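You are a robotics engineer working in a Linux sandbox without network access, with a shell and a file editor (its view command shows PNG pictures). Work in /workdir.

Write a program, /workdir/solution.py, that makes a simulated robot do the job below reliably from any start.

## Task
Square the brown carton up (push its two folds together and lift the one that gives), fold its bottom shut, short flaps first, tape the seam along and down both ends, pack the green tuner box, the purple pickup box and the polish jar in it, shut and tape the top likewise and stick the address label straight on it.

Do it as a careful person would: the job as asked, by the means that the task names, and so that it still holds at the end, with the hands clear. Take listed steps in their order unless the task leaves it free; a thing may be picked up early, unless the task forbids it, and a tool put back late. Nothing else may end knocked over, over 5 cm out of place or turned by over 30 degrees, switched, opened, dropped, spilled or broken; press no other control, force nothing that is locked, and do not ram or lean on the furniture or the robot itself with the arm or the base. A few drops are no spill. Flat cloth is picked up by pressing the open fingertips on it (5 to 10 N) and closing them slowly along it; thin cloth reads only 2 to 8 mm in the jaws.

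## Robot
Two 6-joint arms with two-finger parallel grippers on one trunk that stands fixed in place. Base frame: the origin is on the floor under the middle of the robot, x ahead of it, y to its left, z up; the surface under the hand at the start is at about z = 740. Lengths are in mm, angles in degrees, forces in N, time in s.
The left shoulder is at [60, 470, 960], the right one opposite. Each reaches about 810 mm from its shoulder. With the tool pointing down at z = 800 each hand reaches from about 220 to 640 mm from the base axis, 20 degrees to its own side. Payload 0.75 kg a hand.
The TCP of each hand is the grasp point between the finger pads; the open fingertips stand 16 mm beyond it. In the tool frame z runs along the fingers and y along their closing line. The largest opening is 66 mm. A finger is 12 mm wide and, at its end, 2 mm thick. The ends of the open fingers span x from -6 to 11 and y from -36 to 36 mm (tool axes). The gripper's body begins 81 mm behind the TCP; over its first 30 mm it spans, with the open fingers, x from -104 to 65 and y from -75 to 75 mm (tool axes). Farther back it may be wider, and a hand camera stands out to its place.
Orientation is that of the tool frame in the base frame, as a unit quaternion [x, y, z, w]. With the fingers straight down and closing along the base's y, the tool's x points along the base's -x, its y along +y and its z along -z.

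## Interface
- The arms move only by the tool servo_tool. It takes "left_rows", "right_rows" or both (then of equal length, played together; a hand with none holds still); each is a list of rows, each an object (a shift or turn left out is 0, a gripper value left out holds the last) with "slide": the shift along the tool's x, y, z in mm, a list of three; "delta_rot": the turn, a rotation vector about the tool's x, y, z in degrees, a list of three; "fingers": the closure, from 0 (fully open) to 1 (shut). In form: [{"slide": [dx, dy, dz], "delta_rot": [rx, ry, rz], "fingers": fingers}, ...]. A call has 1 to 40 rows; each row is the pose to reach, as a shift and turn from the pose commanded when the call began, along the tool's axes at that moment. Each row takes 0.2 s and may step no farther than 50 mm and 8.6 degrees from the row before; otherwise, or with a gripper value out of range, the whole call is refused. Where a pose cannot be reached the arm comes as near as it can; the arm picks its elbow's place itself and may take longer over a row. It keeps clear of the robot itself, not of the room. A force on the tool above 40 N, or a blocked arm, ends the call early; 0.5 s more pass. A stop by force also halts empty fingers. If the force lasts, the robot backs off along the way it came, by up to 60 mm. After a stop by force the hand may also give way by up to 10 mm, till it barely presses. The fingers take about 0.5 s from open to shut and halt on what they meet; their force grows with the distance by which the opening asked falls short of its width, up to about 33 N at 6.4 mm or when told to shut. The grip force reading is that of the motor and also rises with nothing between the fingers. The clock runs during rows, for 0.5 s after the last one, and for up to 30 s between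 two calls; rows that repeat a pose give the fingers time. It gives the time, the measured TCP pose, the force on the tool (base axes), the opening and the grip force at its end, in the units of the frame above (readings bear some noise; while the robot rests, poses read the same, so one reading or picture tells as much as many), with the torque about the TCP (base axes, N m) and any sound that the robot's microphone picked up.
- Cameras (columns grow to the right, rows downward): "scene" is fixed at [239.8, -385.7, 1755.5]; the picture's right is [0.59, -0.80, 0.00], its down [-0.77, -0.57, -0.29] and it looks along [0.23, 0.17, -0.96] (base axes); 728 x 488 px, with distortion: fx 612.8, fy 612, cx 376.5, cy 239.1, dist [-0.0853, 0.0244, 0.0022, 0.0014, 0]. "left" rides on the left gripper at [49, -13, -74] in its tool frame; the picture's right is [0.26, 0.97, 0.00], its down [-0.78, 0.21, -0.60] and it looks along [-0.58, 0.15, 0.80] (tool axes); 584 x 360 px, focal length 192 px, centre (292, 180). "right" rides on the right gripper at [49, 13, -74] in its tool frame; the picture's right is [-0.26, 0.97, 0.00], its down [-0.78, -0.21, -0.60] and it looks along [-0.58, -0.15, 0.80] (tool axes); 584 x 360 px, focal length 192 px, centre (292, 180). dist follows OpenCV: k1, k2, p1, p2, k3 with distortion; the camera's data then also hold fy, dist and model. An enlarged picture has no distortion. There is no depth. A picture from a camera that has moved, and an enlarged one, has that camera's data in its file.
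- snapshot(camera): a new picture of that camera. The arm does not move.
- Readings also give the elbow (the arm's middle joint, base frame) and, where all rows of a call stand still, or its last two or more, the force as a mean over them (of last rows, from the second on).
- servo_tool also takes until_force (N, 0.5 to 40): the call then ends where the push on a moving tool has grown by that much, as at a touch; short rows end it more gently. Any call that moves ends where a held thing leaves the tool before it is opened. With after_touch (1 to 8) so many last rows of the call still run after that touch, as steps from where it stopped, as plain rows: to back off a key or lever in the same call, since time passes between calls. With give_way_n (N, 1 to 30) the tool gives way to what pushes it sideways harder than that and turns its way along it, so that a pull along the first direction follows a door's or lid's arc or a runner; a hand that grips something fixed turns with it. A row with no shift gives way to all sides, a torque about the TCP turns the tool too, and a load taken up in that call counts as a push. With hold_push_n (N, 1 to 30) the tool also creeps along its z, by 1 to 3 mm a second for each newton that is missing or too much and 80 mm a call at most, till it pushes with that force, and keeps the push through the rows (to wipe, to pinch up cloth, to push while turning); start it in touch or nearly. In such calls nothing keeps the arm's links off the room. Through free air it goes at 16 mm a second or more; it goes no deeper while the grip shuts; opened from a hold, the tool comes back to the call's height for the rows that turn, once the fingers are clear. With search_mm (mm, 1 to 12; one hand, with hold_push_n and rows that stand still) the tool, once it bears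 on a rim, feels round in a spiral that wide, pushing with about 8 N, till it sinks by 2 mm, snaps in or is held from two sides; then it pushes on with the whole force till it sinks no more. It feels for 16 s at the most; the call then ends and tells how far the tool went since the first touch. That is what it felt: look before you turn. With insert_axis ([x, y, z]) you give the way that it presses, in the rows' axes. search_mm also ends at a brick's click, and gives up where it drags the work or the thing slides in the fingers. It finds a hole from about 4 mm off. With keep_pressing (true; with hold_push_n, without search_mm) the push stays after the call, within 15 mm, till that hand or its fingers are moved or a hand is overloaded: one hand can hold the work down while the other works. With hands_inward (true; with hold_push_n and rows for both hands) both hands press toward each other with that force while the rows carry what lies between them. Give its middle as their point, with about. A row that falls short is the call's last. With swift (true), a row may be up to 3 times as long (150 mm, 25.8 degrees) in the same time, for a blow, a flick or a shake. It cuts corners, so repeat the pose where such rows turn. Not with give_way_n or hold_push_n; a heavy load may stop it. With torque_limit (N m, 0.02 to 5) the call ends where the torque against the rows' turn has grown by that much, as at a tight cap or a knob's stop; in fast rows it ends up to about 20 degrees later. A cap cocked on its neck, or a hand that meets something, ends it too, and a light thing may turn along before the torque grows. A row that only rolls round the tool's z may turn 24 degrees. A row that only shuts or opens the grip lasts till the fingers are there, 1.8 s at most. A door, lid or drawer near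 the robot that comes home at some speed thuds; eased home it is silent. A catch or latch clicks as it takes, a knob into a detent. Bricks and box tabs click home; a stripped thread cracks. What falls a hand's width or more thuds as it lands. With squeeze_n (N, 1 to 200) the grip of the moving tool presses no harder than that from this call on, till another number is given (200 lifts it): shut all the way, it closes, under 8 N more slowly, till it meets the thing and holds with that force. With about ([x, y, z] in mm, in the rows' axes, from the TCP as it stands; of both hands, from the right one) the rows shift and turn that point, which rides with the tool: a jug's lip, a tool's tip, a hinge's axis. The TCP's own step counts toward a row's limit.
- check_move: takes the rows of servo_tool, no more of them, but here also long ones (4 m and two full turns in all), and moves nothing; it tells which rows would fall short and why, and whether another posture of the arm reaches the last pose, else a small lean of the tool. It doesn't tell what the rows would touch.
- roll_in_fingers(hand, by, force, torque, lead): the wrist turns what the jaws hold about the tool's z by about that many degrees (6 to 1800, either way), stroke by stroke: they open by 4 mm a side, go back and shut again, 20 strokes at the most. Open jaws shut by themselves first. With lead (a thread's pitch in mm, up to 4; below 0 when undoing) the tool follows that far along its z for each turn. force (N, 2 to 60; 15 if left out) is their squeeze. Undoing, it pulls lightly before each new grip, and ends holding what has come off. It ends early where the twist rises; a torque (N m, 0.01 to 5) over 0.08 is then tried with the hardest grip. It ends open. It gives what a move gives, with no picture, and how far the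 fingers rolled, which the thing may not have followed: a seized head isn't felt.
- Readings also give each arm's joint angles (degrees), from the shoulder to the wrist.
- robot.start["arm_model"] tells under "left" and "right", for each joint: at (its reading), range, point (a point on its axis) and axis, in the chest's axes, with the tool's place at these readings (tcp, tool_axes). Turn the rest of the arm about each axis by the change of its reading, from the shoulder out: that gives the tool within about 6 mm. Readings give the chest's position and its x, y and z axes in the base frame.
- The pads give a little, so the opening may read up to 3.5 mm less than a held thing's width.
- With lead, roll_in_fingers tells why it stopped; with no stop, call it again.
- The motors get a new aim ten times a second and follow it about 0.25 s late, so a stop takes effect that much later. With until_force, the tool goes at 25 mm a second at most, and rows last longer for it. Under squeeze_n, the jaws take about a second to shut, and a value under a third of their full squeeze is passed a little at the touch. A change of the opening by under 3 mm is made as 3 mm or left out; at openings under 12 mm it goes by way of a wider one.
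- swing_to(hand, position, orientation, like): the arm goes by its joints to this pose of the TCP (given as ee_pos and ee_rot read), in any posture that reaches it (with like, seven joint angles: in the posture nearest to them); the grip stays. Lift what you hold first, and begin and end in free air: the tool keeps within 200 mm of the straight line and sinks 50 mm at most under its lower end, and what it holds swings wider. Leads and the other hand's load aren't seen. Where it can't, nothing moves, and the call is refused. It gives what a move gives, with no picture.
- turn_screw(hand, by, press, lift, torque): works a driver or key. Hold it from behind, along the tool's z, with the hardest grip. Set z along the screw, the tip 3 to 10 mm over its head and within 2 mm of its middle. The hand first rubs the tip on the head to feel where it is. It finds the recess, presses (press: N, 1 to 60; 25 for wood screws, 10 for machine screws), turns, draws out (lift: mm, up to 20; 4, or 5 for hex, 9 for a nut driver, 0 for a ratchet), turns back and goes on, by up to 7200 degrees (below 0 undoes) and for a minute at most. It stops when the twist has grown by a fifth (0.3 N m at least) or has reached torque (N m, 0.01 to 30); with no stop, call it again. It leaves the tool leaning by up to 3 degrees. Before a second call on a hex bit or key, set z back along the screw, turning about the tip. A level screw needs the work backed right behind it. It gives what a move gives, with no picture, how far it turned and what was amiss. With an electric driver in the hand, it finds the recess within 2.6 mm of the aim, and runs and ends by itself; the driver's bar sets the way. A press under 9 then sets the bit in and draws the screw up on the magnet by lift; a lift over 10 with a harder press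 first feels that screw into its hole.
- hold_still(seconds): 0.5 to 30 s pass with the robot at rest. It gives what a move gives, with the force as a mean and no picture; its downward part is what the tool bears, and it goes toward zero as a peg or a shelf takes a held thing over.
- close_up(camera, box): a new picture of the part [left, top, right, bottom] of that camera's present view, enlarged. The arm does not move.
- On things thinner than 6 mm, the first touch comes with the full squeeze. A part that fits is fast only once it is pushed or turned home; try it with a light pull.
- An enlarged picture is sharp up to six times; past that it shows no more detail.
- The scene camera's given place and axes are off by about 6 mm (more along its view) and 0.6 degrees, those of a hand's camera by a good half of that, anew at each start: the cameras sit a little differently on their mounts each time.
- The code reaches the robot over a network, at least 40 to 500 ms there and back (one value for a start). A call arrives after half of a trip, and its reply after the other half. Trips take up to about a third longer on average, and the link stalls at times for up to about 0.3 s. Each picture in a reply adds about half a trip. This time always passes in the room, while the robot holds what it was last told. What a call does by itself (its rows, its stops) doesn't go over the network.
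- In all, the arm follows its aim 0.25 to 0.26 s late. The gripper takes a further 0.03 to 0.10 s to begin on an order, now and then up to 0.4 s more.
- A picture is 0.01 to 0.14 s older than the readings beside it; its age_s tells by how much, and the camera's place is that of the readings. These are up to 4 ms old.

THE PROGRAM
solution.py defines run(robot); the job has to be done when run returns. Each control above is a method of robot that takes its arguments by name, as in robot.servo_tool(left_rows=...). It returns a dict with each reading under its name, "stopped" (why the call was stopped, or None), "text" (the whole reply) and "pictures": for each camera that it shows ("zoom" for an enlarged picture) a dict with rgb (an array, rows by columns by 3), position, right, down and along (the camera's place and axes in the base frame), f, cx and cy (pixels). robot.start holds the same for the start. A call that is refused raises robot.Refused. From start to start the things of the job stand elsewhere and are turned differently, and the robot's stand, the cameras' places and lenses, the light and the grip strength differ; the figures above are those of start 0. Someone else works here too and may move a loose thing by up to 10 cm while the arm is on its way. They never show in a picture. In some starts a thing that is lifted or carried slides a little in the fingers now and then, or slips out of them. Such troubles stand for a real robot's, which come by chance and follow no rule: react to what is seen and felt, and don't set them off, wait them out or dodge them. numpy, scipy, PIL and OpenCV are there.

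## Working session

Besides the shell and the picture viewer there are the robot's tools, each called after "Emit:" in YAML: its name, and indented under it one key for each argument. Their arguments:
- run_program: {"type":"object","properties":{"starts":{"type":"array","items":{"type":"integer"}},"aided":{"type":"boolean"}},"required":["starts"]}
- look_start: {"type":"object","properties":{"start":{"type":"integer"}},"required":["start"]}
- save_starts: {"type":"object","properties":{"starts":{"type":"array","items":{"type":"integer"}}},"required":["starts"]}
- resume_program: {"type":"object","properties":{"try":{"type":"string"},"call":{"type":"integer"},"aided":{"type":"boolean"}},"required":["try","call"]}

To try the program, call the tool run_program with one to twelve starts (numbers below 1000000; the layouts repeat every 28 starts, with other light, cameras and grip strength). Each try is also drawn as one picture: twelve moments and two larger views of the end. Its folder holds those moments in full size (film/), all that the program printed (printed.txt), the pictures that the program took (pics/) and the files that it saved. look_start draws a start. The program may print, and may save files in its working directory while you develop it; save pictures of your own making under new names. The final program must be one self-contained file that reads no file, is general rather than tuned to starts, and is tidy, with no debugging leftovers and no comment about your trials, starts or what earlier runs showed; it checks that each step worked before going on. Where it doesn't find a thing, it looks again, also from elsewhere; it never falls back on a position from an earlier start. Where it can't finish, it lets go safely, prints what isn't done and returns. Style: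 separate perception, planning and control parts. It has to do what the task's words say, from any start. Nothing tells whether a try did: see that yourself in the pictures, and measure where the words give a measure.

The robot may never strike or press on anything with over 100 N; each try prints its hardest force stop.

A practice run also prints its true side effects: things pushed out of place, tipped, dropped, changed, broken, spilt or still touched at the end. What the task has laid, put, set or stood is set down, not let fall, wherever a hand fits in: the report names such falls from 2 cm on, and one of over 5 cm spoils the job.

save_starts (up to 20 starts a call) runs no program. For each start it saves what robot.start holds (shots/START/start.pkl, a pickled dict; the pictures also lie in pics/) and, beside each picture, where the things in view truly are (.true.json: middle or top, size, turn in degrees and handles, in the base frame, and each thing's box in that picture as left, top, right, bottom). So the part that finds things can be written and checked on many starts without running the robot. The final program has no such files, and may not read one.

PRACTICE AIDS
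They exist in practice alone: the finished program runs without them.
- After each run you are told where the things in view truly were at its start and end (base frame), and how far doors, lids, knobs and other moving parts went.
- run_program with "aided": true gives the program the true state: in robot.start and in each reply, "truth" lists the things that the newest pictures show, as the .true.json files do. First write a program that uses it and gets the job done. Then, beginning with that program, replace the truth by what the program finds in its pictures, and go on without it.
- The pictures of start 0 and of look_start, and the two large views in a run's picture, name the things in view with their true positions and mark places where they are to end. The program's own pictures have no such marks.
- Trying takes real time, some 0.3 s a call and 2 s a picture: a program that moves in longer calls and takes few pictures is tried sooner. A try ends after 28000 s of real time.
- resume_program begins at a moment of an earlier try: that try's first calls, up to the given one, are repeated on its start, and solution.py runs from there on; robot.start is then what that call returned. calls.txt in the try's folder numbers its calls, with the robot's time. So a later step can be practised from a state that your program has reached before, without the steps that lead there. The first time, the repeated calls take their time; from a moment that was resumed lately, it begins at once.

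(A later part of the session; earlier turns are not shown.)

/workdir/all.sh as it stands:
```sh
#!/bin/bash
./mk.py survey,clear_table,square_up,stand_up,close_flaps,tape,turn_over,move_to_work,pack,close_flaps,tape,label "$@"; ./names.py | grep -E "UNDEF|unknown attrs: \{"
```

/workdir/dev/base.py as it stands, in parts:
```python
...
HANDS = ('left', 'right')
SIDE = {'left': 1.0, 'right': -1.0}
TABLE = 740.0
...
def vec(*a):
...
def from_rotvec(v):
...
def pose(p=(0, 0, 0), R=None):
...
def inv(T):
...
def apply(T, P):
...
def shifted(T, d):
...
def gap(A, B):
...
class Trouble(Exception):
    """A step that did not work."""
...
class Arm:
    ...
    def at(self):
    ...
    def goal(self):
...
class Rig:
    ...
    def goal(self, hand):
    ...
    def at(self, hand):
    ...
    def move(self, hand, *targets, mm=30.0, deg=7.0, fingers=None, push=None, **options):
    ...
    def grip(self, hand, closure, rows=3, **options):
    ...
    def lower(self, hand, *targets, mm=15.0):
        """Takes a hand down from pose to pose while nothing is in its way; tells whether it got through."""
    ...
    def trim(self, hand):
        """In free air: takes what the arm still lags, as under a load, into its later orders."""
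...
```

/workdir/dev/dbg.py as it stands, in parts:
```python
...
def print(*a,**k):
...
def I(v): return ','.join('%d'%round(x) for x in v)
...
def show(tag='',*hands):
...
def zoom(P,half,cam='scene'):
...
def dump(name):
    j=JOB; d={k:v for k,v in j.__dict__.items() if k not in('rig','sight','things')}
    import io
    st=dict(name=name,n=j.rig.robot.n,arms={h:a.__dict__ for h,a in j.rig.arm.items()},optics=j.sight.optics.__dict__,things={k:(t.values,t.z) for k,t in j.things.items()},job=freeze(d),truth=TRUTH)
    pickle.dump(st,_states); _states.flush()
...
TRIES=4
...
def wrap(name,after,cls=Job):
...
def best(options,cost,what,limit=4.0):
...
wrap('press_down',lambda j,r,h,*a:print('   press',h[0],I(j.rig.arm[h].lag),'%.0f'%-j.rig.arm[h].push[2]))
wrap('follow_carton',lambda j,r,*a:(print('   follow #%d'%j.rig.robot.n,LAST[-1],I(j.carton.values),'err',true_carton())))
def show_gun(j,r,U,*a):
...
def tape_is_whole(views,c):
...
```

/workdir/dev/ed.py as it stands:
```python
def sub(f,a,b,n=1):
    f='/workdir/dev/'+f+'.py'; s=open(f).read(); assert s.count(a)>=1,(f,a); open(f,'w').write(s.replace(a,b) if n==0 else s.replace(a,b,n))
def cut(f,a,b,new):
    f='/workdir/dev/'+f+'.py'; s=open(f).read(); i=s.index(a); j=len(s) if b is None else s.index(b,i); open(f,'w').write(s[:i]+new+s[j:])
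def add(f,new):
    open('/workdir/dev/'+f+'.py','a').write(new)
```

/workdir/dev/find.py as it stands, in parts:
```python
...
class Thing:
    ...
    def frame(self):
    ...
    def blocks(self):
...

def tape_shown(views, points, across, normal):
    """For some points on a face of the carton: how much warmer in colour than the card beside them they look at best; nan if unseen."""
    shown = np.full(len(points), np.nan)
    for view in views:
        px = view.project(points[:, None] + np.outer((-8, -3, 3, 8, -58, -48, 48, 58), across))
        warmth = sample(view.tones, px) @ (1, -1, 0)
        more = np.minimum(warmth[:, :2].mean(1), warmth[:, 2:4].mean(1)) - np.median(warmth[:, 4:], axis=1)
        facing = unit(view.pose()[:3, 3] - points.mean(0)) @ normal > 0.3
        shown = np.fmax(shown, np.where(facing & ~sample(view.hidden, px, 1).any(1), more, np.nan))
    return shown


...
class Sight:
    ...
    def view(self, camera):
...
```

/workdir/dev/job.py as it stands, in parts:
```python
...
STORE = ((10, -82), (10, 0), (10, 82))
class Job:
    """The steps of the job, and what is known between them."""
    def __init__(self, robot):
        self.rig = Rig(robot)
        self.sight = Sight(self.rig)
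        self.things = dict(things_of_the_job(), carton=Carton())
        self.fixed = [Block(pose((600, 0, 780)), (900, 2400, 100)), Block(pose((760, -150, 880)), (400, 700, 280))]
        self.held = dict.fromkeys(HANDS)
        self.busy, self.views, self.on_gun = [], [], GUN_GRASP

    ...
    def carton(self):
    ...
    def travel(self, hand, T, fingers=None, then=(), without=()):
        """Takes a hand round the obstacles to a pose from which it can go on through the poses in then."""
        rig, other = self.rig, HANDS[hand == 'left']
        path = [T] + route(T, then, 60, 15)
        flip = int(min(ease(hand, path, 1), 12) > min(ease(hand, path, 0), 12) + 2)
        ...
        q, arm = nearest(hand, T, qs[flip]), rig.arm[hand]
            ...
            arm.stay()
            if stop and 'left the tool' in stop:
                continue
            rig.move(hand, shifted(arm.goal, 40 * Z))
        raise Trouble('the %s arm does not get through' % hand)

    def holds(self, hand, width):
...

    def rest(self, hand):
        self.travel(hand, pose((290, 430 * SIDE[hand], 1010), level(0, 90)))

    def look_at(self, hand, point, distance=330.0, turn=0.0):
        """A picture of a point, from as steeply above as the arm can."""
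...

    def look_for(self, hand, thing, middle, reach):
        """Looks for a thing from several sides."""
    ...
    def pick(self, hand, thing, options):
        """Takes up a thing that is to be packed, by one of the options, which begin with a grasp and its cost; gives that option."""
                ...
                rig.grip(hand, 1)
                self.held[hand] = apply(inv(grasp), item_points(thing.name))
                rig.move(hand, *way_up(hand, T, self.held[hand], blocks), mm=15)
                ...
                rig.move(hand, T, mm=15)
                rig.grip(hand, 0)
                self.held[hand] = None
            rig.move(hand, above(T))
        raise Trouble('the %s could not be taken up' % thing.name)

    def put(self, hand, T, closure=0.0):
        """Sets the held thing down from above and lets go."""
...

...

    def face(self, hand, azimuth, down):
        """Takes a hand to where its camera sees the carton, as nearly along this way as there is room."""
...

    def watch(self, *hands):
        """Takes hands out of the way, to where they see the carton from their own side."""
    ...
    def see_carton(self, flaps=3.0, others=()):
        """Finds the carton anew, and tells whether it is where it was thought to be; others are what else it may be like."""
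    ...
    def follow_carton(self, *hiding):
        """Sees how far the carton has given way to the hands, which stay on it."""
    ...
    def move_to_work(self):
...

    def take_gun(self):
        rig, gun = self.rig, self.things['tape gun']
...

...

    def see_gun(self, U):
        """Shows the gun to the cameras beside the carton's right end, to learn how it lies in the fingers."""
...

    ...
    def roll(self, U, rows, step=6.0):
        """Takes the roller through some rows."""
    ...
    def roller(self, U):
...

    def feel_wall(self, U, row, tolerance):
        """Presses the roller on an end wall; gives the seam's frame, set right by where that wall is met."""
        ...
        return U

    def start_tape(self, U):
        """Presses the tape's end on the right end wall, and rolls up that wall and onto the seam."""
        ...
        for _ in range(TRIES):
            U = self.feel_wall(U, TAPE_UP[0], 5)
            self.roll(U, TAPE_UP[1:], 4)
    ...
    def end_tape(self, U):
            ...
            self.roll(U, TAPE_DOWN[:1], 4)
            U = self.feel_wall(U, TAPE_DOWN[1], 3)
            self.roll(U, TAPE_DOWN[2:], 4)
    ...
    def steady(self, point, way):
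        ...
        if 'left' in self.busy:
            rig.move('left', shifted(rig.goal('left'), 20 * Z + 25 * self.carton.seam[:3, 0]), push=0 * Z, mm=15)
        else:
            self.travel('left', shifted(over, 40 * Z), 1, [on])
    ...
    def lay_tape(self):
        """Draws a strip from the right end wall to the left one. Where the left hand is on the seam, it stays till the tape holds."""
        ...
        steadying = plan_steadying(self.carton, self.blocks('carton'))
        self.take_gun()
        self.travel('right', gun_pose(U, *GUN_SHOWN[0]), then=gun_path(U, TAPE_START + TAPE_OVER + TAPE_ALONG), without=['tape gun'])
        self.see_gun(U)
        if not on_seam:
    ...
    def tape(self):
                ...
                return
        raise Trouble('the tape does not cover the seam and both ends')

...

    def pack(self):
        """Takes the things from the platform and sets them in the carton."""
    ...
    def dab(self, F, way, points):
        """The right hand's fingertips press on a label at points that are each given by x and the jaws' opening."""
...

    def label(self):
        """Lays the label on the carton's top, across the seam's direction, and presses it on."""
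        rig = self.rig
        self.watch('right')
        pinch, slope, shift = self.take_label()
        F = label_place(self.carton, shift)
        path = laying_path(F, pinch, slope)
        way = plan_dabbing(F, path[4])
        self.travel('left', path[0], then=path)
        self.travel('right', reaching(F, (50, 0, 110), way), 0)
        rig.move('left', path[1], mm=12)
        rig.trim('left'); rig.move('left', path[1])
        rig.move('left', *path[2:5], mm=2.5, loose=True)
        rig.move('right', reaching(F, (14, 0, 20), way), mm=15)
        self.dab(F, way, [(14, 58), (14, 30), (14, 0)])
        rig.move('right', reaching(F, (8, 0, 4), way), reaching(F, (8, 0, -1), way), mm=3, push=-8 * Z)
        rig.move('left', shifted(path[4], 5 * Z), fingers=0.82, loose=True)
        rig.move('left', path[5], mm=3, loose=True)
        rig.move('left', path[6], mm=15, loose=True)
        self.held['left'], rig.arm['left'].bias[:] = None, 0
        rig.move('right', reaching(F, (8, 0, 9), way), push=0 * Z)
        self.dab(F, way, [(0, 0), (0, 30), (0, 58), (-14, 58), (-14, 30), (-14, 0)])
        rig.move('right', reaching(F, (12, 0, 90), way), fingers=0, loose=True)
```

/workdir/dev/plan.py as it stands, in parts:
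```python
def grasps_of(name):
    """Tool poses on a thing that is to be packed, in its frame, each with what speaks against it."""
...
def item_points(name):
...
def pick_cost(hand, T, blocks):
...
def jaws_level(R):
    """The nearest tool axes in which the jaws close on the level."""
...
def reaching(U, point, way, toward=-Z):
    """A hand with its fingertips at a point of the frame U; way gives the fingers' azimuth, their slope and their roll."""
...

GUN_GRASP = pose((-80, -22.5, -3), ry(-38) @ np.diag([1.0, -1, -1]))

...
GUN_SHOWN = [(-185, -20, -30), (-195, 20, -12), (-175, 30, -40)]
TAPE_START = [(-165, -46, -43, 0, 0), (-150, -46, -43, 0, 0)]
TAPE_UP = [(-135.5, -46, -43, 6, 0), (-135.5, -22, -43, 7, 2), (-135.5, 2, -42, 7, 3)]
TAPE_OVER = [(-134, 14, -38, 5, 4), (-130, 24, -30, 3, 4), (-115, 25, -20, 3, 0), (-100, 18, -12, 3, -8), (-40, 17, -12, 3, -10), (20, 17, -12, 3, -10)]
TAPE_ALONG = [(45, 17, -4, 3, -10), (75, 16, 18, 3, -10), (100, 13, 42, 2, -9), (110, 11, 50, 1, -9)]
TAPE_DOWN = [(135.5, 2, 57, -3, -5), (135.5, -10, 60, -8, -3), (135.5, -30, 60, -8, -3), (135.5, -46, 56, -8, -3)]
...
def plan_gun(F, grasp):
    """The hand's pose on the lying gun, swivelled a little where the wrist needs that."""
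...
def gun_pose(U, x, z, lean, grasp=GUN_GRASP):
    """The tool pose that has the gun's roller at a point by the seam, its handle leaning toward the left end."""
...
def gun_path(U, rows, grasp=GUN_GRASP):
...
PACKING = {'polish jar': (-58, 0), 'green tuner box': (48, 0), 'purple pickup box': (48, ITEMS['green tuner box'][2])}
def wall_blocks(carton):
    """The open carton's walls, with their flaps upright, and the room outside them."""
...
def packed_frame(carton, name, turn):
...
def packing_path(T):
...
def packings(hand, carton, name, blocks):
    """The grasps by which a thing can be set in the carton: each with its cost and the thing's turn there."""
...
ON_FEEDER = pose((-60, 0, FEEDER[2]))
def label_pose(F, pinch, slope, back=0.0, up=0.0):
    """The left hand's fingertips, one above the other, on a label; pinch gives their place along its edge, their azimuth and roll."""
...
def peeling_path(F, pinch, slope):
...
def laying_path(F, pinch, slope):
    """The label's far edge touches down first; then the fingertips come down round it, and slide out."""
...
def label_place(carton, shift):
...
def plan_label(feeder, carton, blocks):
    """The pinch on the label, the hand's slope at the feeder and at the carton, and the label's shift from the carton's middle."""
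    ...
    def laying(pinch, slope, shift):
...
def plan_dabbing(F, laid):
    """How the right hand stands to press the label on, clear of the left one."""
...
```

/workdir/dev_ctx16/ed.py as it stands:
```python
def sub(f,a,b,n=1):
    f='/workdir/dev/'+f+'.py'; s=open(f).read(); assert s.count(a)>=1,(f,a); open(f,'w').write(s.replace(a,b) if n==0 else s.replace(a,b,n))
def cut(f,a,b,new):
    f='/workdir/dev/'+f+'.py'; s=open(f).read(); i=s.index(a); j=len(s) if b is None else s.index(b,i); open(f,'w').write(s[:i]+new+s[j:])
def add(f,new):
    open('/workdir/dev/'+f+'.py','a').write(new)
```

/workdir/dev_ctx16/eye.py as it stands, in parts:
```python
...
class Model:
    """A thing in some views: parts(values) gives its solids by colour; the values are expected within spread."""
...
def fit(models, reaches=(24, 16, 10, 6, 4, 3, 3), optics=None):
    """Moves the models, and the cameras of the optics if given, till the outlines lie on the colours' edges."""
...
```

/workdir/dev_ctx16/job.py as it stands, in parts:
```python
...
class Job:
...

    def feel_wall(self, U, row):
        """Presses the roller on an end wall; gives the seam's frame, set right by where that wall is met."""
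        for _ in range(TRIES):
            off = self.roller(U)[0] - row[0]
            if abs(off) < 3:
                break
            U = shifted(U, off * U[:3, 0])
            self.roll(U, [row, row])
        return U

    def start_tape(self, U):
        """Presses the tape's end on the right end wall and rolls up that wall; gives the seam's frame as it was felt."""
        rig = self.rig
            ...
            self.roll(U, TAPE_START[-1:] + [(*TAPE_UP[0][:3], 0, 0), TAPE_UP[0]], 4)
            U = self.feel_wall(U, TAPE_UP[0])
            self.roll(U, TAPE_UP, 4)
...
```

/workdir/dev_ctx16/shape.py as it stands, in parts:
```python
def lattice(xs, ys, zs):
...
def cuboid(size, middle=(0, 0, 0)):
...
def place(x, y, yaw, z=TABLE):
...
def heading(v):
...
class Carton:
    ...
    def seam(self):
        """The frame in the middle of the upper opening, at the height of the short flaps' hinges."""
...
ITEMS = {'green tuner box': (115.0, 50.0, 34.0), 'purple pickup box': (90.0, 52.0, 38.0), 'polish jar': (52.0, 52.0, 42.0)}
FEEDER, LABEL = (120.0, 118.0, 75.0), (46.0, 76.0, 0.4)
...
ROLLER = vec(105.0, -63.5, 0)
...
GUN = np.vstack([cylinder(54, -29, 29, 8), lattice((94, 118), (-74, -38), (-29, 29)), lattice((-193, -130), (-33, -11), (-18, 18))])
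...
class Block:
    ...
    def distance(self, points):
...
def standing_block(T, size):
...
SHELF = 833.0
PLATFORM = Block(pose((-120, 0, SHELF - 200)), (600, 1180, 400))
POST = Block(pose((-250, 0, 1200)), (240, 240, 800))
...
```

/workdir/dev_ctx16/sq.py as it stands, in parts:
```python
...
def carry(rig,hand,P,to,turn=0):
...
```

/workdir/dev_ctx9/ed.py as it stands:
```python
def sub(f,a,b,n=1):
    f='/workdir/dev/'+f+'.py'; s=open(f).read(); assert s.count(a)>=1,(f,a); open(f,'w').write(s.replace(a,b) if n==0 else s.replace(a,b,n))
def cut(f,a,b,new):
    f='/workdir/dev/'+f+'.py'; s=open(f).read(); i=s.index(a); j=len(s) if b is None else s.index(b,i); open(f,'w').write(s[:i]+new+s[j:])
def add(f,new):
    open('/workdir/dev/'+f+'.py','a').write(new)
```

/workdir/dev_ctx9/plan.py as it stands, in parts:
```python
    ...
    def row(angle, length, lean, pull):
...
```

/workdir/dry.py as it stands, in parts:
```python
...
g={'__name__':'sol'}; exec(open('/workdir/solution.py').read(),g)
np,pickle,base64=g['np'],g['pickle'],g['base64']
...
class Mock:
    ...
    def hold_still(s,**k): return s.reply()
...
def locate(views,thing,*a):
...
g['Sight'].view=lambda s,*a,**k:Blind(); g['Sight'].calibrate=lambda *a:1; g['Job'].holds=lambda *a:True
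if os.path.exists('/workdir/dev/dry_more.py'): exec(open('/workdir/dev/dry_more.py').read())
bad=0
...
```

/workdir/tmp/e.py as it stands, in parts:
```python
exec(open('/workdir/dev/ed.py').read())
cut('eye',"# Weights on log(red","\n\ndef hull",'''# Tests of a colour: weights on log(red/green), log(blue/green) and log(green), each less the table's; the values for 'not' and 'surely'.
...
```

```bash
cd /workdir; cat > tmp/ed1.py <<'E'
exec(open('/workdir/dev/ed.py').read())
sub('job',"        self.held = dict.fromkeys(HANDS)\n        self.busy, self.views, self.on_gun = [], [], GUN_GRASP",
"        self.held, self.taken, self.lost = dict.fromkeys(HANDS), dict.fromkeys(HANDS), None\n        self.busy, self.views, self.flaws, self.on_gun = [], [], [], GUN_GRASP")
sub('job',"""            if stop and 'left the tool' in stop:
                continue
            rig.move(hand, shifted(arm.goal, 40 * Z))
""","""            if stop and 'left the tool' in stop:
                self.lost = arm.at[:3, 3]
            else:
                rig.move(hand, shifted(arm.goal, 40 * Z))
""")
cut('job','    def rest(self','    def look_at','''    def carry(self, hand, thing, width, T, then):
        """Takes a held thing to a pose and tells whether it got there; else finds where it has fallen."""
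        self.lost = self.rig.at(hand)[:3, 3]
        self.travel(hand, T, then=then, without=[thing.name])
        if self.holds(hand, width):
            return True
        self.release(hand, 0)
        thing.z = SHELF if PLATFORM.distance(vec(*self.lost[:2], SHELF)) < 1 else TABLE
        self.look_for(hand, thing, self.lost[:2], 160)
        return False

''')
sub('job',"self.held[hand] = apply(inv(grasp), item_points(thing.name))","self.held[hand], self.taken[hand] = apply(inv(grasp), item_points(thing.name)), T")
sub('job',"""                rig.grip(hand, 0)
                self.held[hand] = None
""","""                self.release(hand, 0)
""")
cut('job','    def put(self','    def face','''    def release(self, hand, closure):
        arm = self.rig.arm[hand]
        arm.load, arm.point, self.held[hand], self.taken[hand] = [], vec(0, 0, 16), None, None
        self.rig.grip(hand, closure)
        arm.bias[:] = 0

    def put(self, hand, T, closure=0.0):
        """Sets the held thing down from above, lets go and lifts the hand."""
        rig, start = self.rig, self.rig.goal(hand)
        rig.trim(hand)
        rig.move(hand, shifted(T, 12 * Z), mm=20)
        rig.move(hand, shifted(T, -2 * Z), mm=5)
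        self.release(hand, closure)
        rig.move(hand, shifted(T, max(start[2, 3] - T[2, 3], 60) * Z), mm=15)

    def store(self, thing, spot):
        """Sets a thing on the robot's platform, where both hands reach it."""
        for _ in range(TRIES):
            grasp, _ = self.pick('left', thing, grasps_of(thing.name))
            upright = pose(grasp[:3, 3], jaws_level(grasp[:3, :3]))
            turns = [t - heading(grasp[:3, 1]) for t in (90, 270)]
            turn = best(turns, lambda t: pick_cost('left', place(*spot, t, SHELF) @ upright, [POST]), 'reach the platform')
            T = place(*spot, turn, SHELF) @ upright
            if self.carry('left', thing, ITEMS[thing.name][1], shifted(T, 60 * Z), [T]):
                self.put('left', T)
                thing.values, thing.z = vec(*spot, turn), SHELF
                return
        raise Trouble('the %s keeps slipping' % thing.name)

    def clear_table(self):
        """Makes room for the carton: the things that are to be packed wait on the platform."""
        waiting = list(ITEMS)
        for spot in STORE:
            room = {name: min(pick_cost('left', self.things[name].frame @ g, self.blocks(name)) + cost for g, cost in grasps_of(name))
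                    for name in waiting}
            waiting.sort(key=room.get)
            self.store(self.things[waiting.pop(0)], spot)

''')
cut('job','    def take_gun(self','    def see_gun','''    def take_gun(self, U):
        """Takes the tape gun up and brings it to the carton's right end; gives the place where it lay."""
        rig, gun, home = self.rig, self.things['tape gun'], None
        for _ in range(TRIES + 2):
            before = gun.frame
            T = plan_gun(before, GUN_GRASP)
            self.travel('right', shifted(T, 110 * Z), 0.2, [T])
            if not locate([self.sight.view('right')], gun, gun.values[:2], 30):
                self.look_for('right', gun, gun.values[:2], 160)
            if gap(before, gun.frame)[0] > 20 or gap(before, gun.frame)[1] > 10:
                continue
            T, home = gun.frame @ inv(before) @ T, gun.values.copy() if home is None else home
            rig.move('right', shifted(T, 50 * Z), mm=15)
            rig.move('right', T, mm=10)
            rig.grip('right', 1)
            arm, self.on_gun = rig.arm['right'], GUN_GRASP
            arm.load, arm.point = [(3, apply(inv(GUN_GRASP), (-15, -8, 0)), 3 * Z)], apply(inv(GUN_GRASP), ROLLER)
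            self.held['right'], self.taken['right'] = apply(inv(GUN_GRASP), GUN), T
            rig.move('right', shifted(T, 110 * Z), mm=10)
            if not self.holds('right', GUN_WIDTH):
                self.put('right', T)
            elif self.carry('right', gun, GUN_WIDTH, gun_pose(U, *GUN_SHOWN[0]), gun_path(U, TAPE_START + TAPE_OVER + TAPE_ALONG)):
                gun.values, gun.z = home, TABLE
                return
        raise Trouble('the tape gun could not be taken up')

    def return_gun(self):
        T = plan_gun(self.things['tape gun'].frame, self.on_gun)
        self.travel('right', shifted(T, 100 * Z), then=[T], without=['tape gun'])
        self.put('right', T, 0.2)

''')
sub('job',"; gives the place where it lay.",".")
sub('plan','GUN_GRASP = pose(','GUN_WIDTH = 22.0\nGUN_GRASP = pose(')
sub('job',"""        self.take_gun()
        self.travel('right', gun_pose(U, *GUN_SHOWN[0]), then=gun_path(U, TAPE_START + TAPE_OVER + TAPE_ALONG), without=['tape gun'])
""","        self.take_gun(U)\n")
sub('job',"        raise Trouble('the tape does not cover the seam and both ends')","        self.flaws.append('the tape was not seen all along a seam and down both of its ends')")
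cut('job','    def pack(self','    def dab','''    def set_in(self, thing, grasp, turn):
        """Lowers a held thing into the carton; tells whether it is in there."""
        rig = self.rig
        for _ in range(TRIES):
            path = packing_path(packed_frame(self.carton, thing.name, turn) @ grasp)
            if not self.carry('right', thing, ITEMS[thing.name][1], path[0], path):
                return self.carton.blocks[0].distance(thing.frame[:3, 3] + 20 * Z) < 0
            if self.see_carton():
                path = packing_path(packed_frame(self.carton, thing.name, turn) @ grasp)
                rig.trim('right')
                through = rig.lower('right', *path[:-1], shifted(path[-1], 16 * Z)) or not self.holds('right', ITEMS[thing.name][1])
                if through:
                    self.put('right', path[-1])
                rig.move('right', path[0], mm=20)
                if through:
                    return True
        raise Trouble('the %s does not go into the carton' % thing.name)

    def pack(self):
        """Takes the things from the platform and sets them in the carton."""
        inside = []
        self.move_to_work()
        for name in PACKING:
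            thing = self.things[name]
            self.watch('left')
            for _ in range(TRIES):
                grasp, _, turn = self.pick('right', thing, packings('right', self.carton, name, wall_blocks(self.carton) + inside))
                if self.set_in(thing, grasp, turn):
                    break
            else:
                raise Trouble('the %s keeps slipping' % name)
            thing.values = None
            inside.append(standing_block(packed_frame(self.carton, name, turn), ITEMS[name]))

    def see_label(self, F):
        return fit_label([self.sight.view(camera) for camera in HANDS + ('scene',)], F)

    def take_label(self):
        """Pinches the label where it stands out from the feeder, peels it off and brings it over the carton; gives how to lay it."""
        rig, feeder = self.rig, self.things['label feeder']
        for attempt in range(TRIES):
            if not locate([self.look_at('left', apply(feeder.frame, ON_FEEDER[:3, 3]), 240)], feeder, feeder.values[:2], 30):
                self.look_for('left', feeder, feeder.values[:2], 160)
            pinch, slope, *laying = plan_label(feeder, self.carton, self.blocks('label feeder', 'carton'))
            path = peeling_path(feeder.frame @ ON_FEEDER, pinch, slope)
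            self.travel('left', path[0], 0.55, path)
            off, agreement = self.see_label(feeder.frame @ ON_FEEDER)
            if attempt == 0 and (agreement < 0.4 or np.hypot(*off[:2]) > 8):
                continue
            rig.move('left', path[1], mm=15)
            rig.trim('left')
            rig.move('left', path[2], mm=6)
            rig.grip('left', 1)
            rig.move('left', *path[3:5], mm=3, loose=True)
            rig.move('left', path[5], mm=10, loose=True)
            self.held['left'] = lattice((-55, 65), (0,), (16, 75))
            path = laying_path(label_place(self.carton, laying[1]), pinch, laying[0])
            self.travel('left', path[0], then=path)
            if self.see_label(feeder.frame @ ON_FEEDER)[1] < 0.5:
                return pinch, *laying
            self.held['left'], rig.arm['left'].bias[:] = None, 0
        raise Trouble('the label could not be peeled off')

''')
cut('job','    def label(self',None,'''    def label(self):
        """Lays the label on the carton's top, square to its edges, and presses it on."""
        rig = self.rig
        self.watch('right')
        pinch, slope, shift = self.take_label()
        self.follow_carton()
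        F = label_place(self.carton, shift)
        path = laying_path(F, pinch, slope)
        way = plan_dabbing(F, path[4])
        self.travel('right', reaching(F, (50, 0, 110), way), 0)
        rig.move('left', *path[:2], mm=12)
        rig.trim('left')
        rig.move('left', path[1])
        self.see_label(rig.at('left') @ inv(label_pose(pose(), pinch, 0)))
        rig.move('left', *path[2:5], mm=2.5, loose=True)
        rig.move('right', reaching(F, (14, 0, 20), way), mm=15)
        self.dab(F, way, [(14, 58), (14, 30), (14, 0)])
        rig.move('right', reaching(F, (8, 0, 4), way), reaching(F, (8, 0, -1), way), mm=3, push=-8 * Z)
        rig.move('left', shifted(path[4], 5 * Z), fingers=0.82, loose=True)
        rig.move('left', path[5], mm=3, loose=True)
        rig.move('left', path[6], mm=15, loose=True)
        self.held['left'], rig.arm['left'].bias[:] = None, 0
        rig.move('right', reaching(F, (8, 0, 9), way), push=0 * Z)
        self.dab(F, way, [(0, 0), (0, 30), (0, 58), (-14, 58), (-14, 30), (-14, 0)])
        rig.move('right', reaching(F, (12, 0, 90), way), fingers=0, loose=True)
        self.watch(*HANDS)
        off, agreement = self.see_label(F)
        if agreement < 0.4 or abs(off[5]) > 10:
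            raise Trouble('the label is not seen to lie straight on the carton')

    def let_go(self):
        """Puts what is held back where it was taken, opens the hands and lifts them clear."""
        self.rig.robot.hold_still(seconds=0.5)
        for hand, T in self.taken.items():
            if T is None:
                self.rig.grip(hand, 0.3, push={hand: 0 * Z}, loose=True)
            self.rig.move(hand, shifted(self.rig.goal(hand), 70 * Z), mm=12, push=0 * Z, loose=True)
        for hand, T in self.taken.items():
            if T is not None:
                self.travel(hand, shifted(T, 90 * Z), then=[T])
                self.put(hand, T)
''')
sub('job',"        self.rig.robot.hold_still(seconds=0.5)\n","")
sub('find','def tape_shown','''def fit_label(views, F):
    """The label's shift and turn from a frame, and how well the views agree with that."""
    model = Model(lambda v: {'white': [apply(F @ pose(v[:3], from_rotvec(v[3:])), cuboid(LABEL))]}, np.zeros(6), (10, 10, 3, 3, 3, 10), views)
    fit([model], (20, 14, 9, 6, 4, 3))
    return model.values, model.agreement if model.seen > 15 else 0.0


def tape_shown''')
open('/workdir/dev/main.py','w').write('''STEPS = [(Job.survey, 'finding the things'), (Job.clear_table, 'making room'), (Job.square_up, 'squaring the carton up'),
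         (Job.stand_up, 'standing it up'), (Job.close_flaps, 'folding its bottom shut'), (Job.tape, 'taping its bottom'),
         (Job.turn_over, 'turning it over'), (Job.pack, 'packing'), (Job.close_flaps, 'folding its top shut'),
         (Job.tape, 'taping its top'), (Job.label, 'sticking the label on')]


def run(robot):
    job = Job(robot)
    for i, (step, _) in enumerate(STEPS):
        try:
            step(job)
        except (Trouble, robot.Refused) as trouble:
            job.flaws.append('%s (%s)' % (', '.join(words for _, words in STEPS[i:]), trouble))
            try:
                job.let_go()
            except (Trouble, robot.Refused) as other:
                job.flaws.append('letting go (%s)' % other)
            break
    print('Not done: ' + '; '.join(job.flaws) if job.flaws else 'The carton is packed, taped and labelled.')
''')
add('dbg','''
wrap('see_label',lambda j,r,F:print('   label #%d'%j.rig.robot.n,I(r[0]),'%.2f'%r[1],'at',I(F[:3,3]),'%.0f'%heading(F[:,0]),*[TRUTH.get('address label',{}).get(k) for k in('centre','yaw','tilt')]))
wrap('label',lambda j,r:type(j.rig.robot._r).__name__!='Mock' and zoom(j.carton.seam[:3,3],130))
wrap('carry',lambda j,r,*a:r or print('  LOST',a[1].name,I(j.lost)))
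wrap('lower',lambda g,r,*a:r or show('BLOCKED',a[0]),Rig)
''')
add('dry_more','''g['fit_label']=lambda v,F:(np.zeros(6),0.45)
g['tape_shown']=lambda v,P,*a:np.ones(len(P))
''')
E
python3 tmp/ed1.py; sed -i 's/turn_over,move_to_work,pack/turn_over,pack/' all.sh; ./all.sh; ./dry.py 5
```

```text
FAILED close_flaps IndexError('list index out of range')
5          ~~~~~~~~^^^
  File "<string>", line 2506, in run
  File "<string>", line 2114, in close_flaps
  File "<string>", line 2547, in g
  File "<string>", line 2057, in fold_left
  File "<string>", line 2547, in g
  File "<string>", line 2568, in <lambda>
IndexError: list index out of range
 plan reach the purple p (0,0,26 0) 0.0 plan reach the polish j (0,0,26 0) 0.0 plan reach the green tu (28,0,28 0.312) 0.5 plan find room for the  491,-70,740 0.1 plan square the carton ((-90 0) 0) 0.0 plan stand the carton u ((390 -170 40) (1 50 5 0)) 0.2 plan find room to work (400 -200 30) 1.1 plan fold the back flap (90 45 180) 0.5 plan hold the short fla (-83 40 0 42 180) 0.1 plan fold the front fla (-97 -38 0 0) 0.4 plan press the back fla (-88 -68 180 -10) 0.9 plan fold the right fla (10 -15 0) 0.5 plan hold the carton (-30 -45 180) 0.0
```

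```bash
cd /workdir; sed -i "s/j.rig.robot.n,LAST\[-1\],/j.rig.robot.n,*LAST[-1:],/" dev/dbg.py; sed -i 's/,\*\[l.strip() for l in open(.log.txt.) if l.startswith(.plan.)\]//' dry.py; ./all.sh; ./dry.py 5; cat > dev/x.py <<'E'
def x_twice(j):
    j.lay_tape()
    for hand in HANDS: j.face(hand, heading(-SIDE[hand] * j.carton.seam[:3, 0]), 32)
    j.see_carton(1.0); tape_is_whole(j.views,j.carton)
E
./mk.py tape,x_twice x @79_12:close_flaps1
```

```text
dry ok 5 t=924 cpu 38
resume /workdir/runs/079_start12 state n 246 first call 1 2.9 s servo_tool
```

Emit:
resume_program:
  try: "079_start12"
  call: 246
  aided: true

```text
start 12: the program crashed; ended at 580 s after 61 calls; force stops 0; side effects: pc pickup is still touched; pc tuners is still touched; pc polish is still touched; picture: runs/084_start12/film.png
truly, at the start (base frame, mm): brown carton middle [415.0, -204.0, 742.0], turned -97.0 degrees; green tuner box middle [304.0, 134.0, 757.0], turned -65.0 degrees; brown carton inside top [371.0, -199.0, 828.0], turned -97.0 degrees; purple pickup box middle [341.0, 10.0, 759.0], turned -11.0 degrees; polish jar middle [473.0, 264.0, 761.0], turned -149.0 degrees; address label middle [459.0, 62.0, 815.0], turned -57.0 degrees; brown carton left bottom flap middle [330.0, -158.0, 749.0], turned to 0.0 degrees (shut 90.0, open 0.0); brown carton left wall middle [419.0, -169.0, 749.0], turned to 2.0 degrees (shut 90.0, open 0.0); brown carton front bottom flap middle [322.0, -193.0, 742.0], turned to 0.0 degrees (shut 90.0, open 0.0); brown carton left top flap middle [509.0, -180.0, 749.0], turned to 0.0 degrees (shut 90.0, open 0.0); brown carton back bottom flap middle [301.0, -361.0, 752.0], turned to 0.0 degrees (shut 90.0, open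 0.0); brown carton front top flap middle [508.0, -216.0, 742.0], turned to 0.0 degrees (shut 90.0, open 0.0); brown carton back wall middle [394.0, -373.0, 752.0], turned to 178.0 degrees (shut 90.0, open 0.0); brown carton back top flap middle [488.0, -384.0, 752.0], turned to 0.0 degrees (shut 90.0, open 0.0); label feeder middle [510.0, 95.0, 777.0], turned -57.0 degrees
truly, at the end (base frame, mm): brown carton middle [301.0, -225.0, 876.0], turned -60.0 degrees; green tuner box middle [7.0, -82.0, 850.0], turned 0.0 degrees; brown carton inside top [376.0, -181.0, 921.0], turned -60.0 degrees; purple pickup box middle [9.0, 82.0, 852.0], turned 179.0 degrees; polish jar middle [9.0, 0.0, 854.0], turned -149.0 degrees; address label middle [459.0, 62.0, 815.0], turned -57.0 degrees; brown carton left bottom flap middle [336.0, -115.0, 923.0], turned to 90.0 degrees (shut 90.0, open 0.0); brown carton left wall middle [315.0, -77.0, 876.0], turned to 88.6 degrees (shut 90.0, open 0.0); brown carton right bottom flap middle [417.0, -250.0, 923.0], turned to 90.0 degrees (shut 90.0, open 0.0); brown carton right wall middle [438.0, -288.0, 876.0], turned to 88.6 degrees (shut 90.0, open 0.0); brown carton front bottom flap middle [338.0, -203.0, 927.0], turned to 90.2 degrees (shut 90.0, open 0.0); red tape gun middle [452.0, -618.0, 769.0], turned -6.0 degrees; brown carton back bottom flap middle [415.0, -162.0, 927.0], turned to 90.3 degrees (shut 90.0, open 0.0); brown carton left top flap middle [315.0, -77.0, 787.0], turned to -1.0 degrees (shut 90.0, open 0.0); brown carton right top flap middle [438.0, -288.0, 786.0], turned to 0.3 degrees (shut 90.0, open 0.0); brown carton back wall middle [453.0, -140.0, 876.0], turned to 91.4 degrees (shut 90.0, open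 0.0)
truly, parts that move: brown carton left bottom flap turns from 90 (shut) to 0 (open) degrees: 0 at the start, 0 to 90 on the way, 90 at the end; brown carton left wall turns from 90 (shut) to 0 (open) degrees: 2 at the start, 2 to 88.6 on the way, 88.6 at the end; brown carton front bottom flap turns from 90 (shut) to 0 (open) degrees: 0 at the start, 0 to 90.3 on the way, 90.2 at the end; brown carton left top flap turns from 90 (shut) to 0 (open) degrees: 0 at the start, -1.1 to 0 on the way, -1 at the end; brown carton back bottom flap turns from 90 (shut) to 0 (open) degrees: 0 at the start, 0 to 90.3 on the way, 90.3 at the end; brown carton front top flap turns from 90 (shut) to 0 (open) degrees: 0 at the start, 0 to 3.7 on the way, 3.6 at the end; brown carton back wall turns from 90 (shut) to 0 (open) degrees: 178 at the start, 91.4 to 178 on the way, 91.4 at the end; brown carton back top flap turns from 90 (shut) to 0 (open) degrees: 0 at the start, 0 to 2 on the way, 1.2 at the end
Traceback (most recent call last):
  File "solution.py", line 2513, in run
    truth('%s done #%d t=%.0f cpu %.0f:'%(name,j.rig.robot.n+1,j.rig.reply['t'],time.process_time()-t)); dump(name)
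                                                                                                         ~~~~^^^^^^
  File "solution.py", line 2482, in dump
    pickle.dump(st,_states); _states.flush()
    ~~~~~~~~~~~^^^^^^^^^^^^
_pickle.PicklingError: Can't pickle <class '<run_path>.View'>: import of module '<run_path>' failed
```

```bash
cd /workdir; sed -i "s/if k not in('rig','sight','things')}/if k not in('rig','sight','things','views')}/" dev/dbg.py; cut -c1-170 runs/084_start12/log.txt; python3 dev/mont.py runs/084_start12 4 480 zoom
```

```text
   see #250 0.86 386,-187,35,89,90,90,90,90 err -1,0,1,1
plan steady the carton (30 140 30 0) 0.4
plan reach the tape gun 5 0.2
[take_gun] #257 t=487 | R 572,-429,1033 lag 2,-3,2 F -12,3,-7 w 22
     ~  C 314,-234,876 y-56.0 t90; wall 88; Blrfb 90,-,90,90; Tlrfb -1,0,3,2
   gunfit 0,0,0 0,-12,0 0.59
  gun #263 U0 -135,-1,-45 phi -43 lag 0,1,0 w 22
  gun #264 U0 -129,-3,-43 phi -44 lag -5,3,-1 w 22
  gun #265 U7 -133,-1,-42 phi -44 lag -2,0,-2 w 22 rip
  gun #266 U7 -127,-1,12 phi -44 lag -5,1,-5 w 23 rip
  gun #267 U7 25,2,15 phi -13 lag -2,-2,3 w 22 rip rip rip rip
[steady] #270 t=512 | L 422,-128,938 lag 2,-1,-2 F 0,1,19 w 0
     ~  C 301,-224,876 y-60.0 t90; wall 88; Blrfb 90,-,90,90; Tlrfb -1,0,3,1
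  gun #272 U0 54,5,14 phi -5 lag -4,-3,4 w 22
   follow #275 0.93 377,-182,31,90,90,90,90,90 err -1,-1,1,1
  gun #276 U0 113,2,8 phi 49 lag 1,-1,0 w 22 rip rip rip
  gun #277 U0 117,1,8 phi 49 lag 0,-1,1 w 22
  gun #278 U0 121,1,8 phi 49 lag -1,-1,1 w 22
  gun #279 U0 126,1,8 phi 49 lag -1,-1,1 w 22
  gun #280 U0 132,1,7 phi 49 lag -2,-1,1 w 22
  gun #281 U0 141,3,-1 phi 48 lag -4,-1,7 w 22
  gun #282 U5 135,0,-3 phi 56 lag 3,2,2 w 22
  gun #283 U5 129,-2,-9 phi 59 lag 10,5,-4 w 22
  gun #284 U-1 128,-2,-14 phi 60 lag 8,5,4 w 23
  gun #285 U-9 133,-1,-13 phi 59 lag 5,3,1 w 24 rip
  gun #286 U-9 131,1,-50 phi 56 lag 6,1,3 w 24 rip
  gun #287 U-9 133,1,-48 phi 44 lag 3,1,1 w 24 snap
plan reach the tape gun 0 0.1
[put] #296 t=560 | R 420,-624,855 lag 2,1,1 F 0,-1,-9 w 53
   see #302 0.80 376,-179,30,89,90,90,90,90 err -3,3,0,0
  TAPE True R 46,46,46,47,48,45,43,6,0 L 92,89,87,92,89,85,53,0,0 T min 68
     ~ tape done #307 t=577 cpu 3: C 301,-225,876 y-60.0 t90; wall 88; Blrfb 90,90,90,90; Tlrfb -1,0,-,-
runs/084_start12 2
```

View /workdir/tmp/m.jpg

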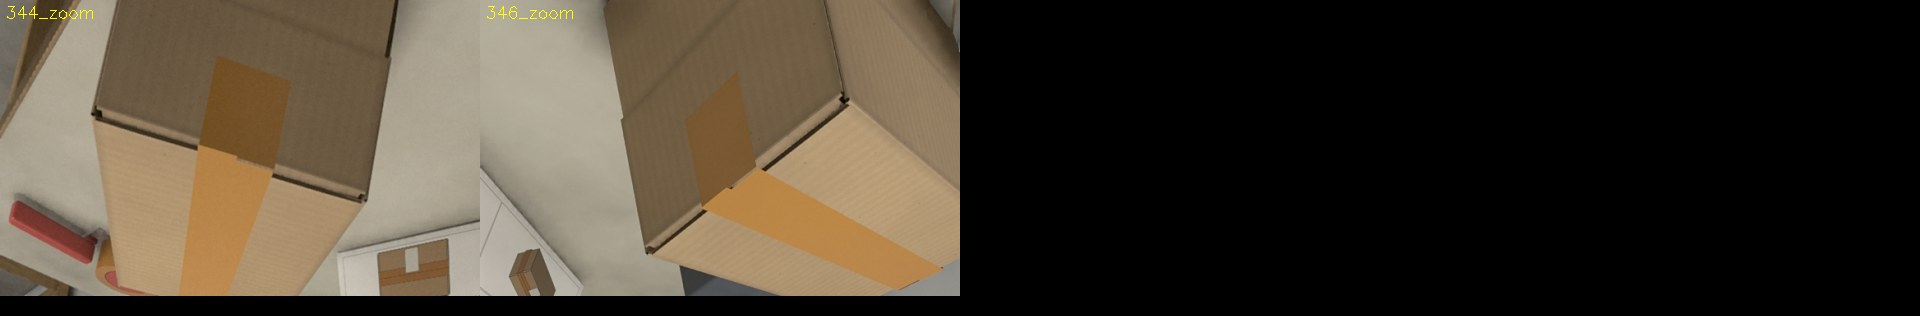

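```bash
cd /workdir; cat > tmp/ed1.py <<'E'
exec(open('/workdir/dev/ed.py').read())
cut('job','    def feel_wall','    def start_tape','''    def feel_wall(self, U, row):
        """Presses the roller on an end wall; gives the seam's frame, set right by where that wall is met."""
        self.roll(U, [row], 4)
        for most in (8, 4):
            off = self.roller(U)[0] - row[0]
            if abs(off) < 5:
                break
            U = shifted(U, np.clip(off, -most, most) * U[:3, 0])
            self.roll(U, [row], 4)
        return U

''')
sub('job','TAPE_UP[0], 5)','TAPE_UP[0])'); sub('job','TAPE_DOWN[1], 3)','TAPE_DOWN[1])')
sub('job',"            rig.move('left', shifted(rig.goal('left'), 20 * Z + 25 * self.carton.seam[:3, 0]), push=0 * Z, mm=15)\n",
"            rig.move('left', shifted(rig.goal('left'), 10 * Z), push=0 * Z, mm=3)\n            rig.move('left', shifted(rig.goal('left'), 10 * Z + 25 * self.carton.seam[:3, 0]), mm=15)\n")
sub('plan',"(20, 17, -12, 3, -10)]","(20, 17, -12, 3, -10),\n             (19, 17, -12, 0, -10)]")
sub('plan',"(100, 13, 42, 2, -9), (110, 11, 50, 1, -9)]","(100, 14, 42, 2, -9), (112, 13, 50, 1, -9)]")
E
python3 tmp/ed1.py; ./mk.py tape,x_twice x @79_12:close_flaps1
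```

```text
resume /workdir/runs/079_start12 state n 246 first call 1 2.9 s servo_tool
```

Emit:
resume_program:
  try: "079_start12"
  call: 246
  aided: true

```text
start 12: the program ran to its end; ended at 719 s after 126 calls; force stops 0; side effects: pc pickup is still touched; pc tuners is still touched; pc polish is still touched; picture: runs/085_start12/film.png
truly, at the start (base frame, mm): brown carton middle [415.0, -204.0, 742.0], turned -97.0 degrees; green tuner box middle [304.0, 134.0, 757.0], turned -65.0 degrees; brown carton inside top [371.0, -199.0, 828.0], turned -97.0 degrees; purple pickup box middle [341.0, 10.0, 759.0], turned -11.0 degrees; polish jar middle [473.0, 264.0, 761.0], turned -149.0 degrees; address label middle [459.0, 62.0, 815.0], turned -57.0 degrees; brown carton left bottom flap middle [330.0, -158.0, 749.0], turned to 0.0 degrees (shut 90.0, open 0.0); brown carton left wall middle [419.0, -169.0, 749.0], turned to 2.0 degrees (shut 90.0, open 0.0); brown carton front bottom flap middle [322.0, -193.0, 742.0], turned to 0.0 degrees (shut 90.0, open 0.0); brown carton left top flap middle [509.0, -180.0, 749.0], turned to 0.0 degrees (shut 90.0, open 0.0); brown carton back bottom flap middle [301.0, -361.0, 752.0], turned to 0.0 degrees (shut 90.0, open 0.0); brown carton front top flap middle [508.0, -216.0, 742.0], turned to 0.0 degrees (shut 90.0, open 0.0); brown carton back wall middle [394.0, -373.0, 752.0], turned to 178.0 degrees (shut 90.0, open 0.0); brown carton back top flap middle [488.0, -384.0, 752.0], turned to 0.0 degrees (shut 90.0, open 0.0); label feeder middle [510.0, 95.0, 777.0], turned -57.0 degrees
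truly, at the end (base frame, mm): brown carton middle [313.0, -235.0, 876.0], turned -56.0 degrees; green tuner box middle [7.0, -82.0, 850.0], turned 0.0 degrees; brown carton inside top [385.0, -187.0, 921.0], turned -56.0 degrees; purple pickup box middle [9.0, 82.0, 852.0], turned 179.0 degrees; polish jar middle [9.0, 0.0, 854.0], turned -149.0 degrees; address label middle [459.0, 62.0, 815.0], turned -57.0 degrees; brown carton right bottom flap middle [431.0, -253.0, 923.0], turned to 90.0 degrees (shut 90.0, open 0.0); brown carton right wall middle [455.0, -289.0, 876.0], turned to 88.6 degrees (shut 90.0, open 0.0); brown carton front bottom flap middle [349.0, -211.0, 927.0], turned to 90.1 degrees (shut 90.0, open 0.0); brown carton left bottom flap middle [342.0, -123.0, 923.0], turned to 90.0 degrees (shut 90.0, open 0.0); brown carton left wall middle [319.0, -87.0, 876.0], turned to 88.6 degrees (shut 90.0, open 0.0); brown carton back bottom flap middle [424.0, -165.0, 927.0], turned to 90.3 degrees (shut 90.0, open 0.0); brown carton right top flap middle [454.0, -289.0, 786.0], turned to 0.3 degrees (shut 90.0, open 0.0); red tape gun middle [460.0, -614.0, 769.0], turned -6.0 degrees; brown carton back wall middle [460.0, -141.0, 876.0], turned to 91.4 degrees (shut 90.0, open 0.0); brown carton left top flap middle [318.0, -86.0, 786.0], turned to -0.9 degrees (shut 90.0, open 0.0)
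truly, parts that move: brown carton left bottom flap turns from 90 (shut) to 0 (open) degrees: 0 at the start, 0 to 90 on the way, 90 at the end; brown carton left wall turns from 90 (shut) to 0 (open) degrees: 2 at the start, 2 to 88.6 on the way, 88.6 at the end; brown carton front bottom flap turns from 90 (shut) to 0 (open) degrees: 0 at the start, 0 to 90.3 on the way, 90.1 at the end; brown carton left top flap turns from 90 (shut) to 0 (open) degrees: 0 at the start, -1.1 to 0 on the way, -0.9 at the end; brown carton back bottom flap turns from 90 (shut) to 0 (open) degrees: 0 at the start, 0 to 90.3 on the way, 90.3 at the end; brown carton front top flap turns from 90 (shut) to 0 (open) degrees: 0 at the start, 0 to 3.9 on the way, 3.9 at the end; brown carton back wall turns from 90 (shut) to 0 (open) degrees: 178 at the start, 91.4 to 178 on the way, 91.4 at the end; brown carton back top flap turns from 90 (shut) to 0 (open) degrees: 0 at the start, 0 to 2 on the way, 1.4 at the end
```

```bash
cd /workdir; cut -c1-150 runs/085_start12/log.txt; python3 dev/mont.py runs/085_start12 4 480 zoom
```

```text
   see #250 0.86 386,-187,35,89,90,90,90,90 err -1,0,1,1
plan steady the carton (30 140 30 0) 0.4
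plan reach the tape gun 5 0.2
[take_gun] #257 t=488 | R 572,-429,1033 lag 1,-3,1 F -11,3,-7 w 22
     ~  C 314,-234,876 y-56.0 t90; wall 88; Blrfb 90,-,90,90; Tlrfb -1,0,3,2
   gunfit 0,0,-1 0,-12,0 0.61
  gun #263 U0 -136,-1,-45 phi -43 lag 1,1,-1 w 22
  gun #264 U0 -128,-4,-42 phi -44 lag -5,4,-1 w 22
  gun #265 U7 -133,-1,-42 phi -44 lag -1,1,-2 w 22 rip
  gun #266 U7 -128,-1,12 phi -44 lag -4,1,-5 w 22 rip
  gun #267 U7 20,2,14 phi -12 lag 0,-1,3 w 22 rip rip rip rip rip
[steady] #271 t=514 | L 419,-129,938 lag 5,1,-2 F 8,-9,22 w 0
     ~  C 314,-235,876 y-56.0 t90; wall 88; Blrfb 90,-,90,90; Tlrfb -1,0,3,1
  gun #273 U0 51,6,14 phi -5 lag -2,-4,4 w 22
   follow #276 0.93 387,-188,35,90,90,90,90,90 err 0,-1,1,2
  gun #277 U0 116,4,8 phi 49 lag 0,-3,2 w 22 rip rip rip
  gun #278 U0 120,3,8 phi 49 lag 0,-2,2 w 22
  gun #279 U0 125,2,8 phi 49 lag -1,-1,2 w 22
  gun #280 U0 129,1,8 phi 48 lag -1,-1,2 w 22
  gun #281 U0 139,2,1 phi 48 lag -4,-1,8 w 22
  gun #282 U3 136,2,-5 phi 55 lag 4,1,3 w 22
  gun #283 U3 129,-1,-10 phi 59 lag 9,4,-3 w 22
  gun #284 U-3 128,-1,-14 phi 60 lag 7,4,4 w 23 rip
  gun #285 U-7 132,-1,-14 phi 59 lag 5,4,2 w 24
  gun #286 U-7 131,1,-49 phi 56 lag 6,2,2 w 24 rip
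  gun #287 U-7 132,0,-49 phi 44 lag 4,1,2 w 24 snap
plan reach the tape gun 0 0.1
[put] #296 t=559 | R 420,-623,853 lag 1,0,2 F -2,-1,-7 w 53
   see #302 0.84 386,-185,34,89,90,90,90,90 err -3,2,0,0
  TAPE True R 44,45,46,47,44,46,44,6,0 L 95,97,94,95,98,99,62,2,0 T min 70
     ~ tape done #307 t=576 cpu 2: C 314,-235,876 y-56.0 t90; wall 88; Blrfb 90,90,90,90; Tlrfb -1,0,-,-
plan steady the carton (30 140 30 0) 0.4
plan reach the tape gun 5 0.2
[take_gun] #314 t=602 | R 570,-432,1034 lag -1,-1,1 F -12,4,-6 w 22
     ~  C 314,-235,876 y-56.0 t90; wall 88; Blrfb 90,90,90,90; Tlrfb -1,0,-,-
   gunfit 0,0,1 0,-13,0 0.45
   gunfit 1,0,1 0,-13,0 0.46
[steady] #324 t=615 | L 423,-127,939 lag 2,0,-2 F 14,-14,22 w 0
     ~  C 313,-235,876 y-56.0 t90; wall 88; Blrfb 90,90,90,90; Tlrfb -1,-,-,1
  gun #327 U0 -135,-1,-47 phi -43 lag -1,1,0 w 22
  gun #328 U0 -128,-2,-44 phi -44 lag -7,2,-1 w 22
  gun #329 U8 -131,0,-45 phi -43 lag -4,-1,-1 w 22
  gun #330 U8 -125,-3,11 phi -44 lag -7,3,-4 w 23 rip rip
  gun #331 U8 22,3,14 phi -12 lag -2,-3,3 w 22 rip rip rip rip
  gun #332 U0 52,5,14 phi -5 lag -4,-4,4 w 22 rip
   follow #335 0.91 387,-188,35,88,90,90,90,90 err -1,0,1,0
  gun #336 U0 120,1,10 phi 48 lag -3,-3,-1 w 22 rip rip
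  gun #337 U0 124,0,10 phi 48 lag -4,-2,0 w 22
  gun #338 U0 132,1,7 phi 48 lag -6,-4,1 w 22
  gun #339 U0 138,1,2 phi 47 lag -6,-2,6 w 22
  gun #340 U2 136,2,-2 phi 56 lag 3,0,1 w 22
  gun #341 U2 131,0,-9 phi 59 lag 6,1,-3 w 22
  gun #342 U2 128,0,-46 phi 56 lag 7,2,1 w 22
  gun #343 U-1 135,-1,-2 phi 56 lag 4,2,1 w 22
  gun #344 U-1 131,-3,-5 phi 59 lag 7,3,-7 w 22
  gun #345 U-1 128,-1,-46 phi 56 lag 7,2,1 w 23
  gun #346 U-4 133,0,-5 phi 57 lag 4,2,6 w 23
  gun #347 U-4 131,-1,-8 phi 59 lag 5,1,-3 w 23
  gun #348 U-4 129,0,-47 phi 56 lag 6,1,2 w 23
  gun #349 U-7 133,0,-4 phi 56 lag 4,2,4 w 23
  gun #350 U-7 132,0,-9 phi 59 lag 5,1,-4 w 23 rip
  gun #351 U-7 132,0,-48 phi 56 lag 5,1,1 w 23 rip
  gun #352 U-7 132,1,-50 phi 44 lag 4,0,4 w 23 snap
plan reach the tape gun 0 0.1
[put] #361 t=699 | R 424,-622,855 lag 0,-1,1 F 0,0,-9 w 53
   see #367 0.81 385,-185,34,89,90,90,90,90 err -2,2,0,0
  TAPE True R 47,45,45,46,45,43,43,5,0 L 94,91,95,97,100,102,59,2,0 T min 67
     ~ x_twice done #372 t=716 cpu 2: C 313,-235,876 y-56.0 t90; wall 88; Blrfb 90,90,90,90
runs/085_start12 4
```

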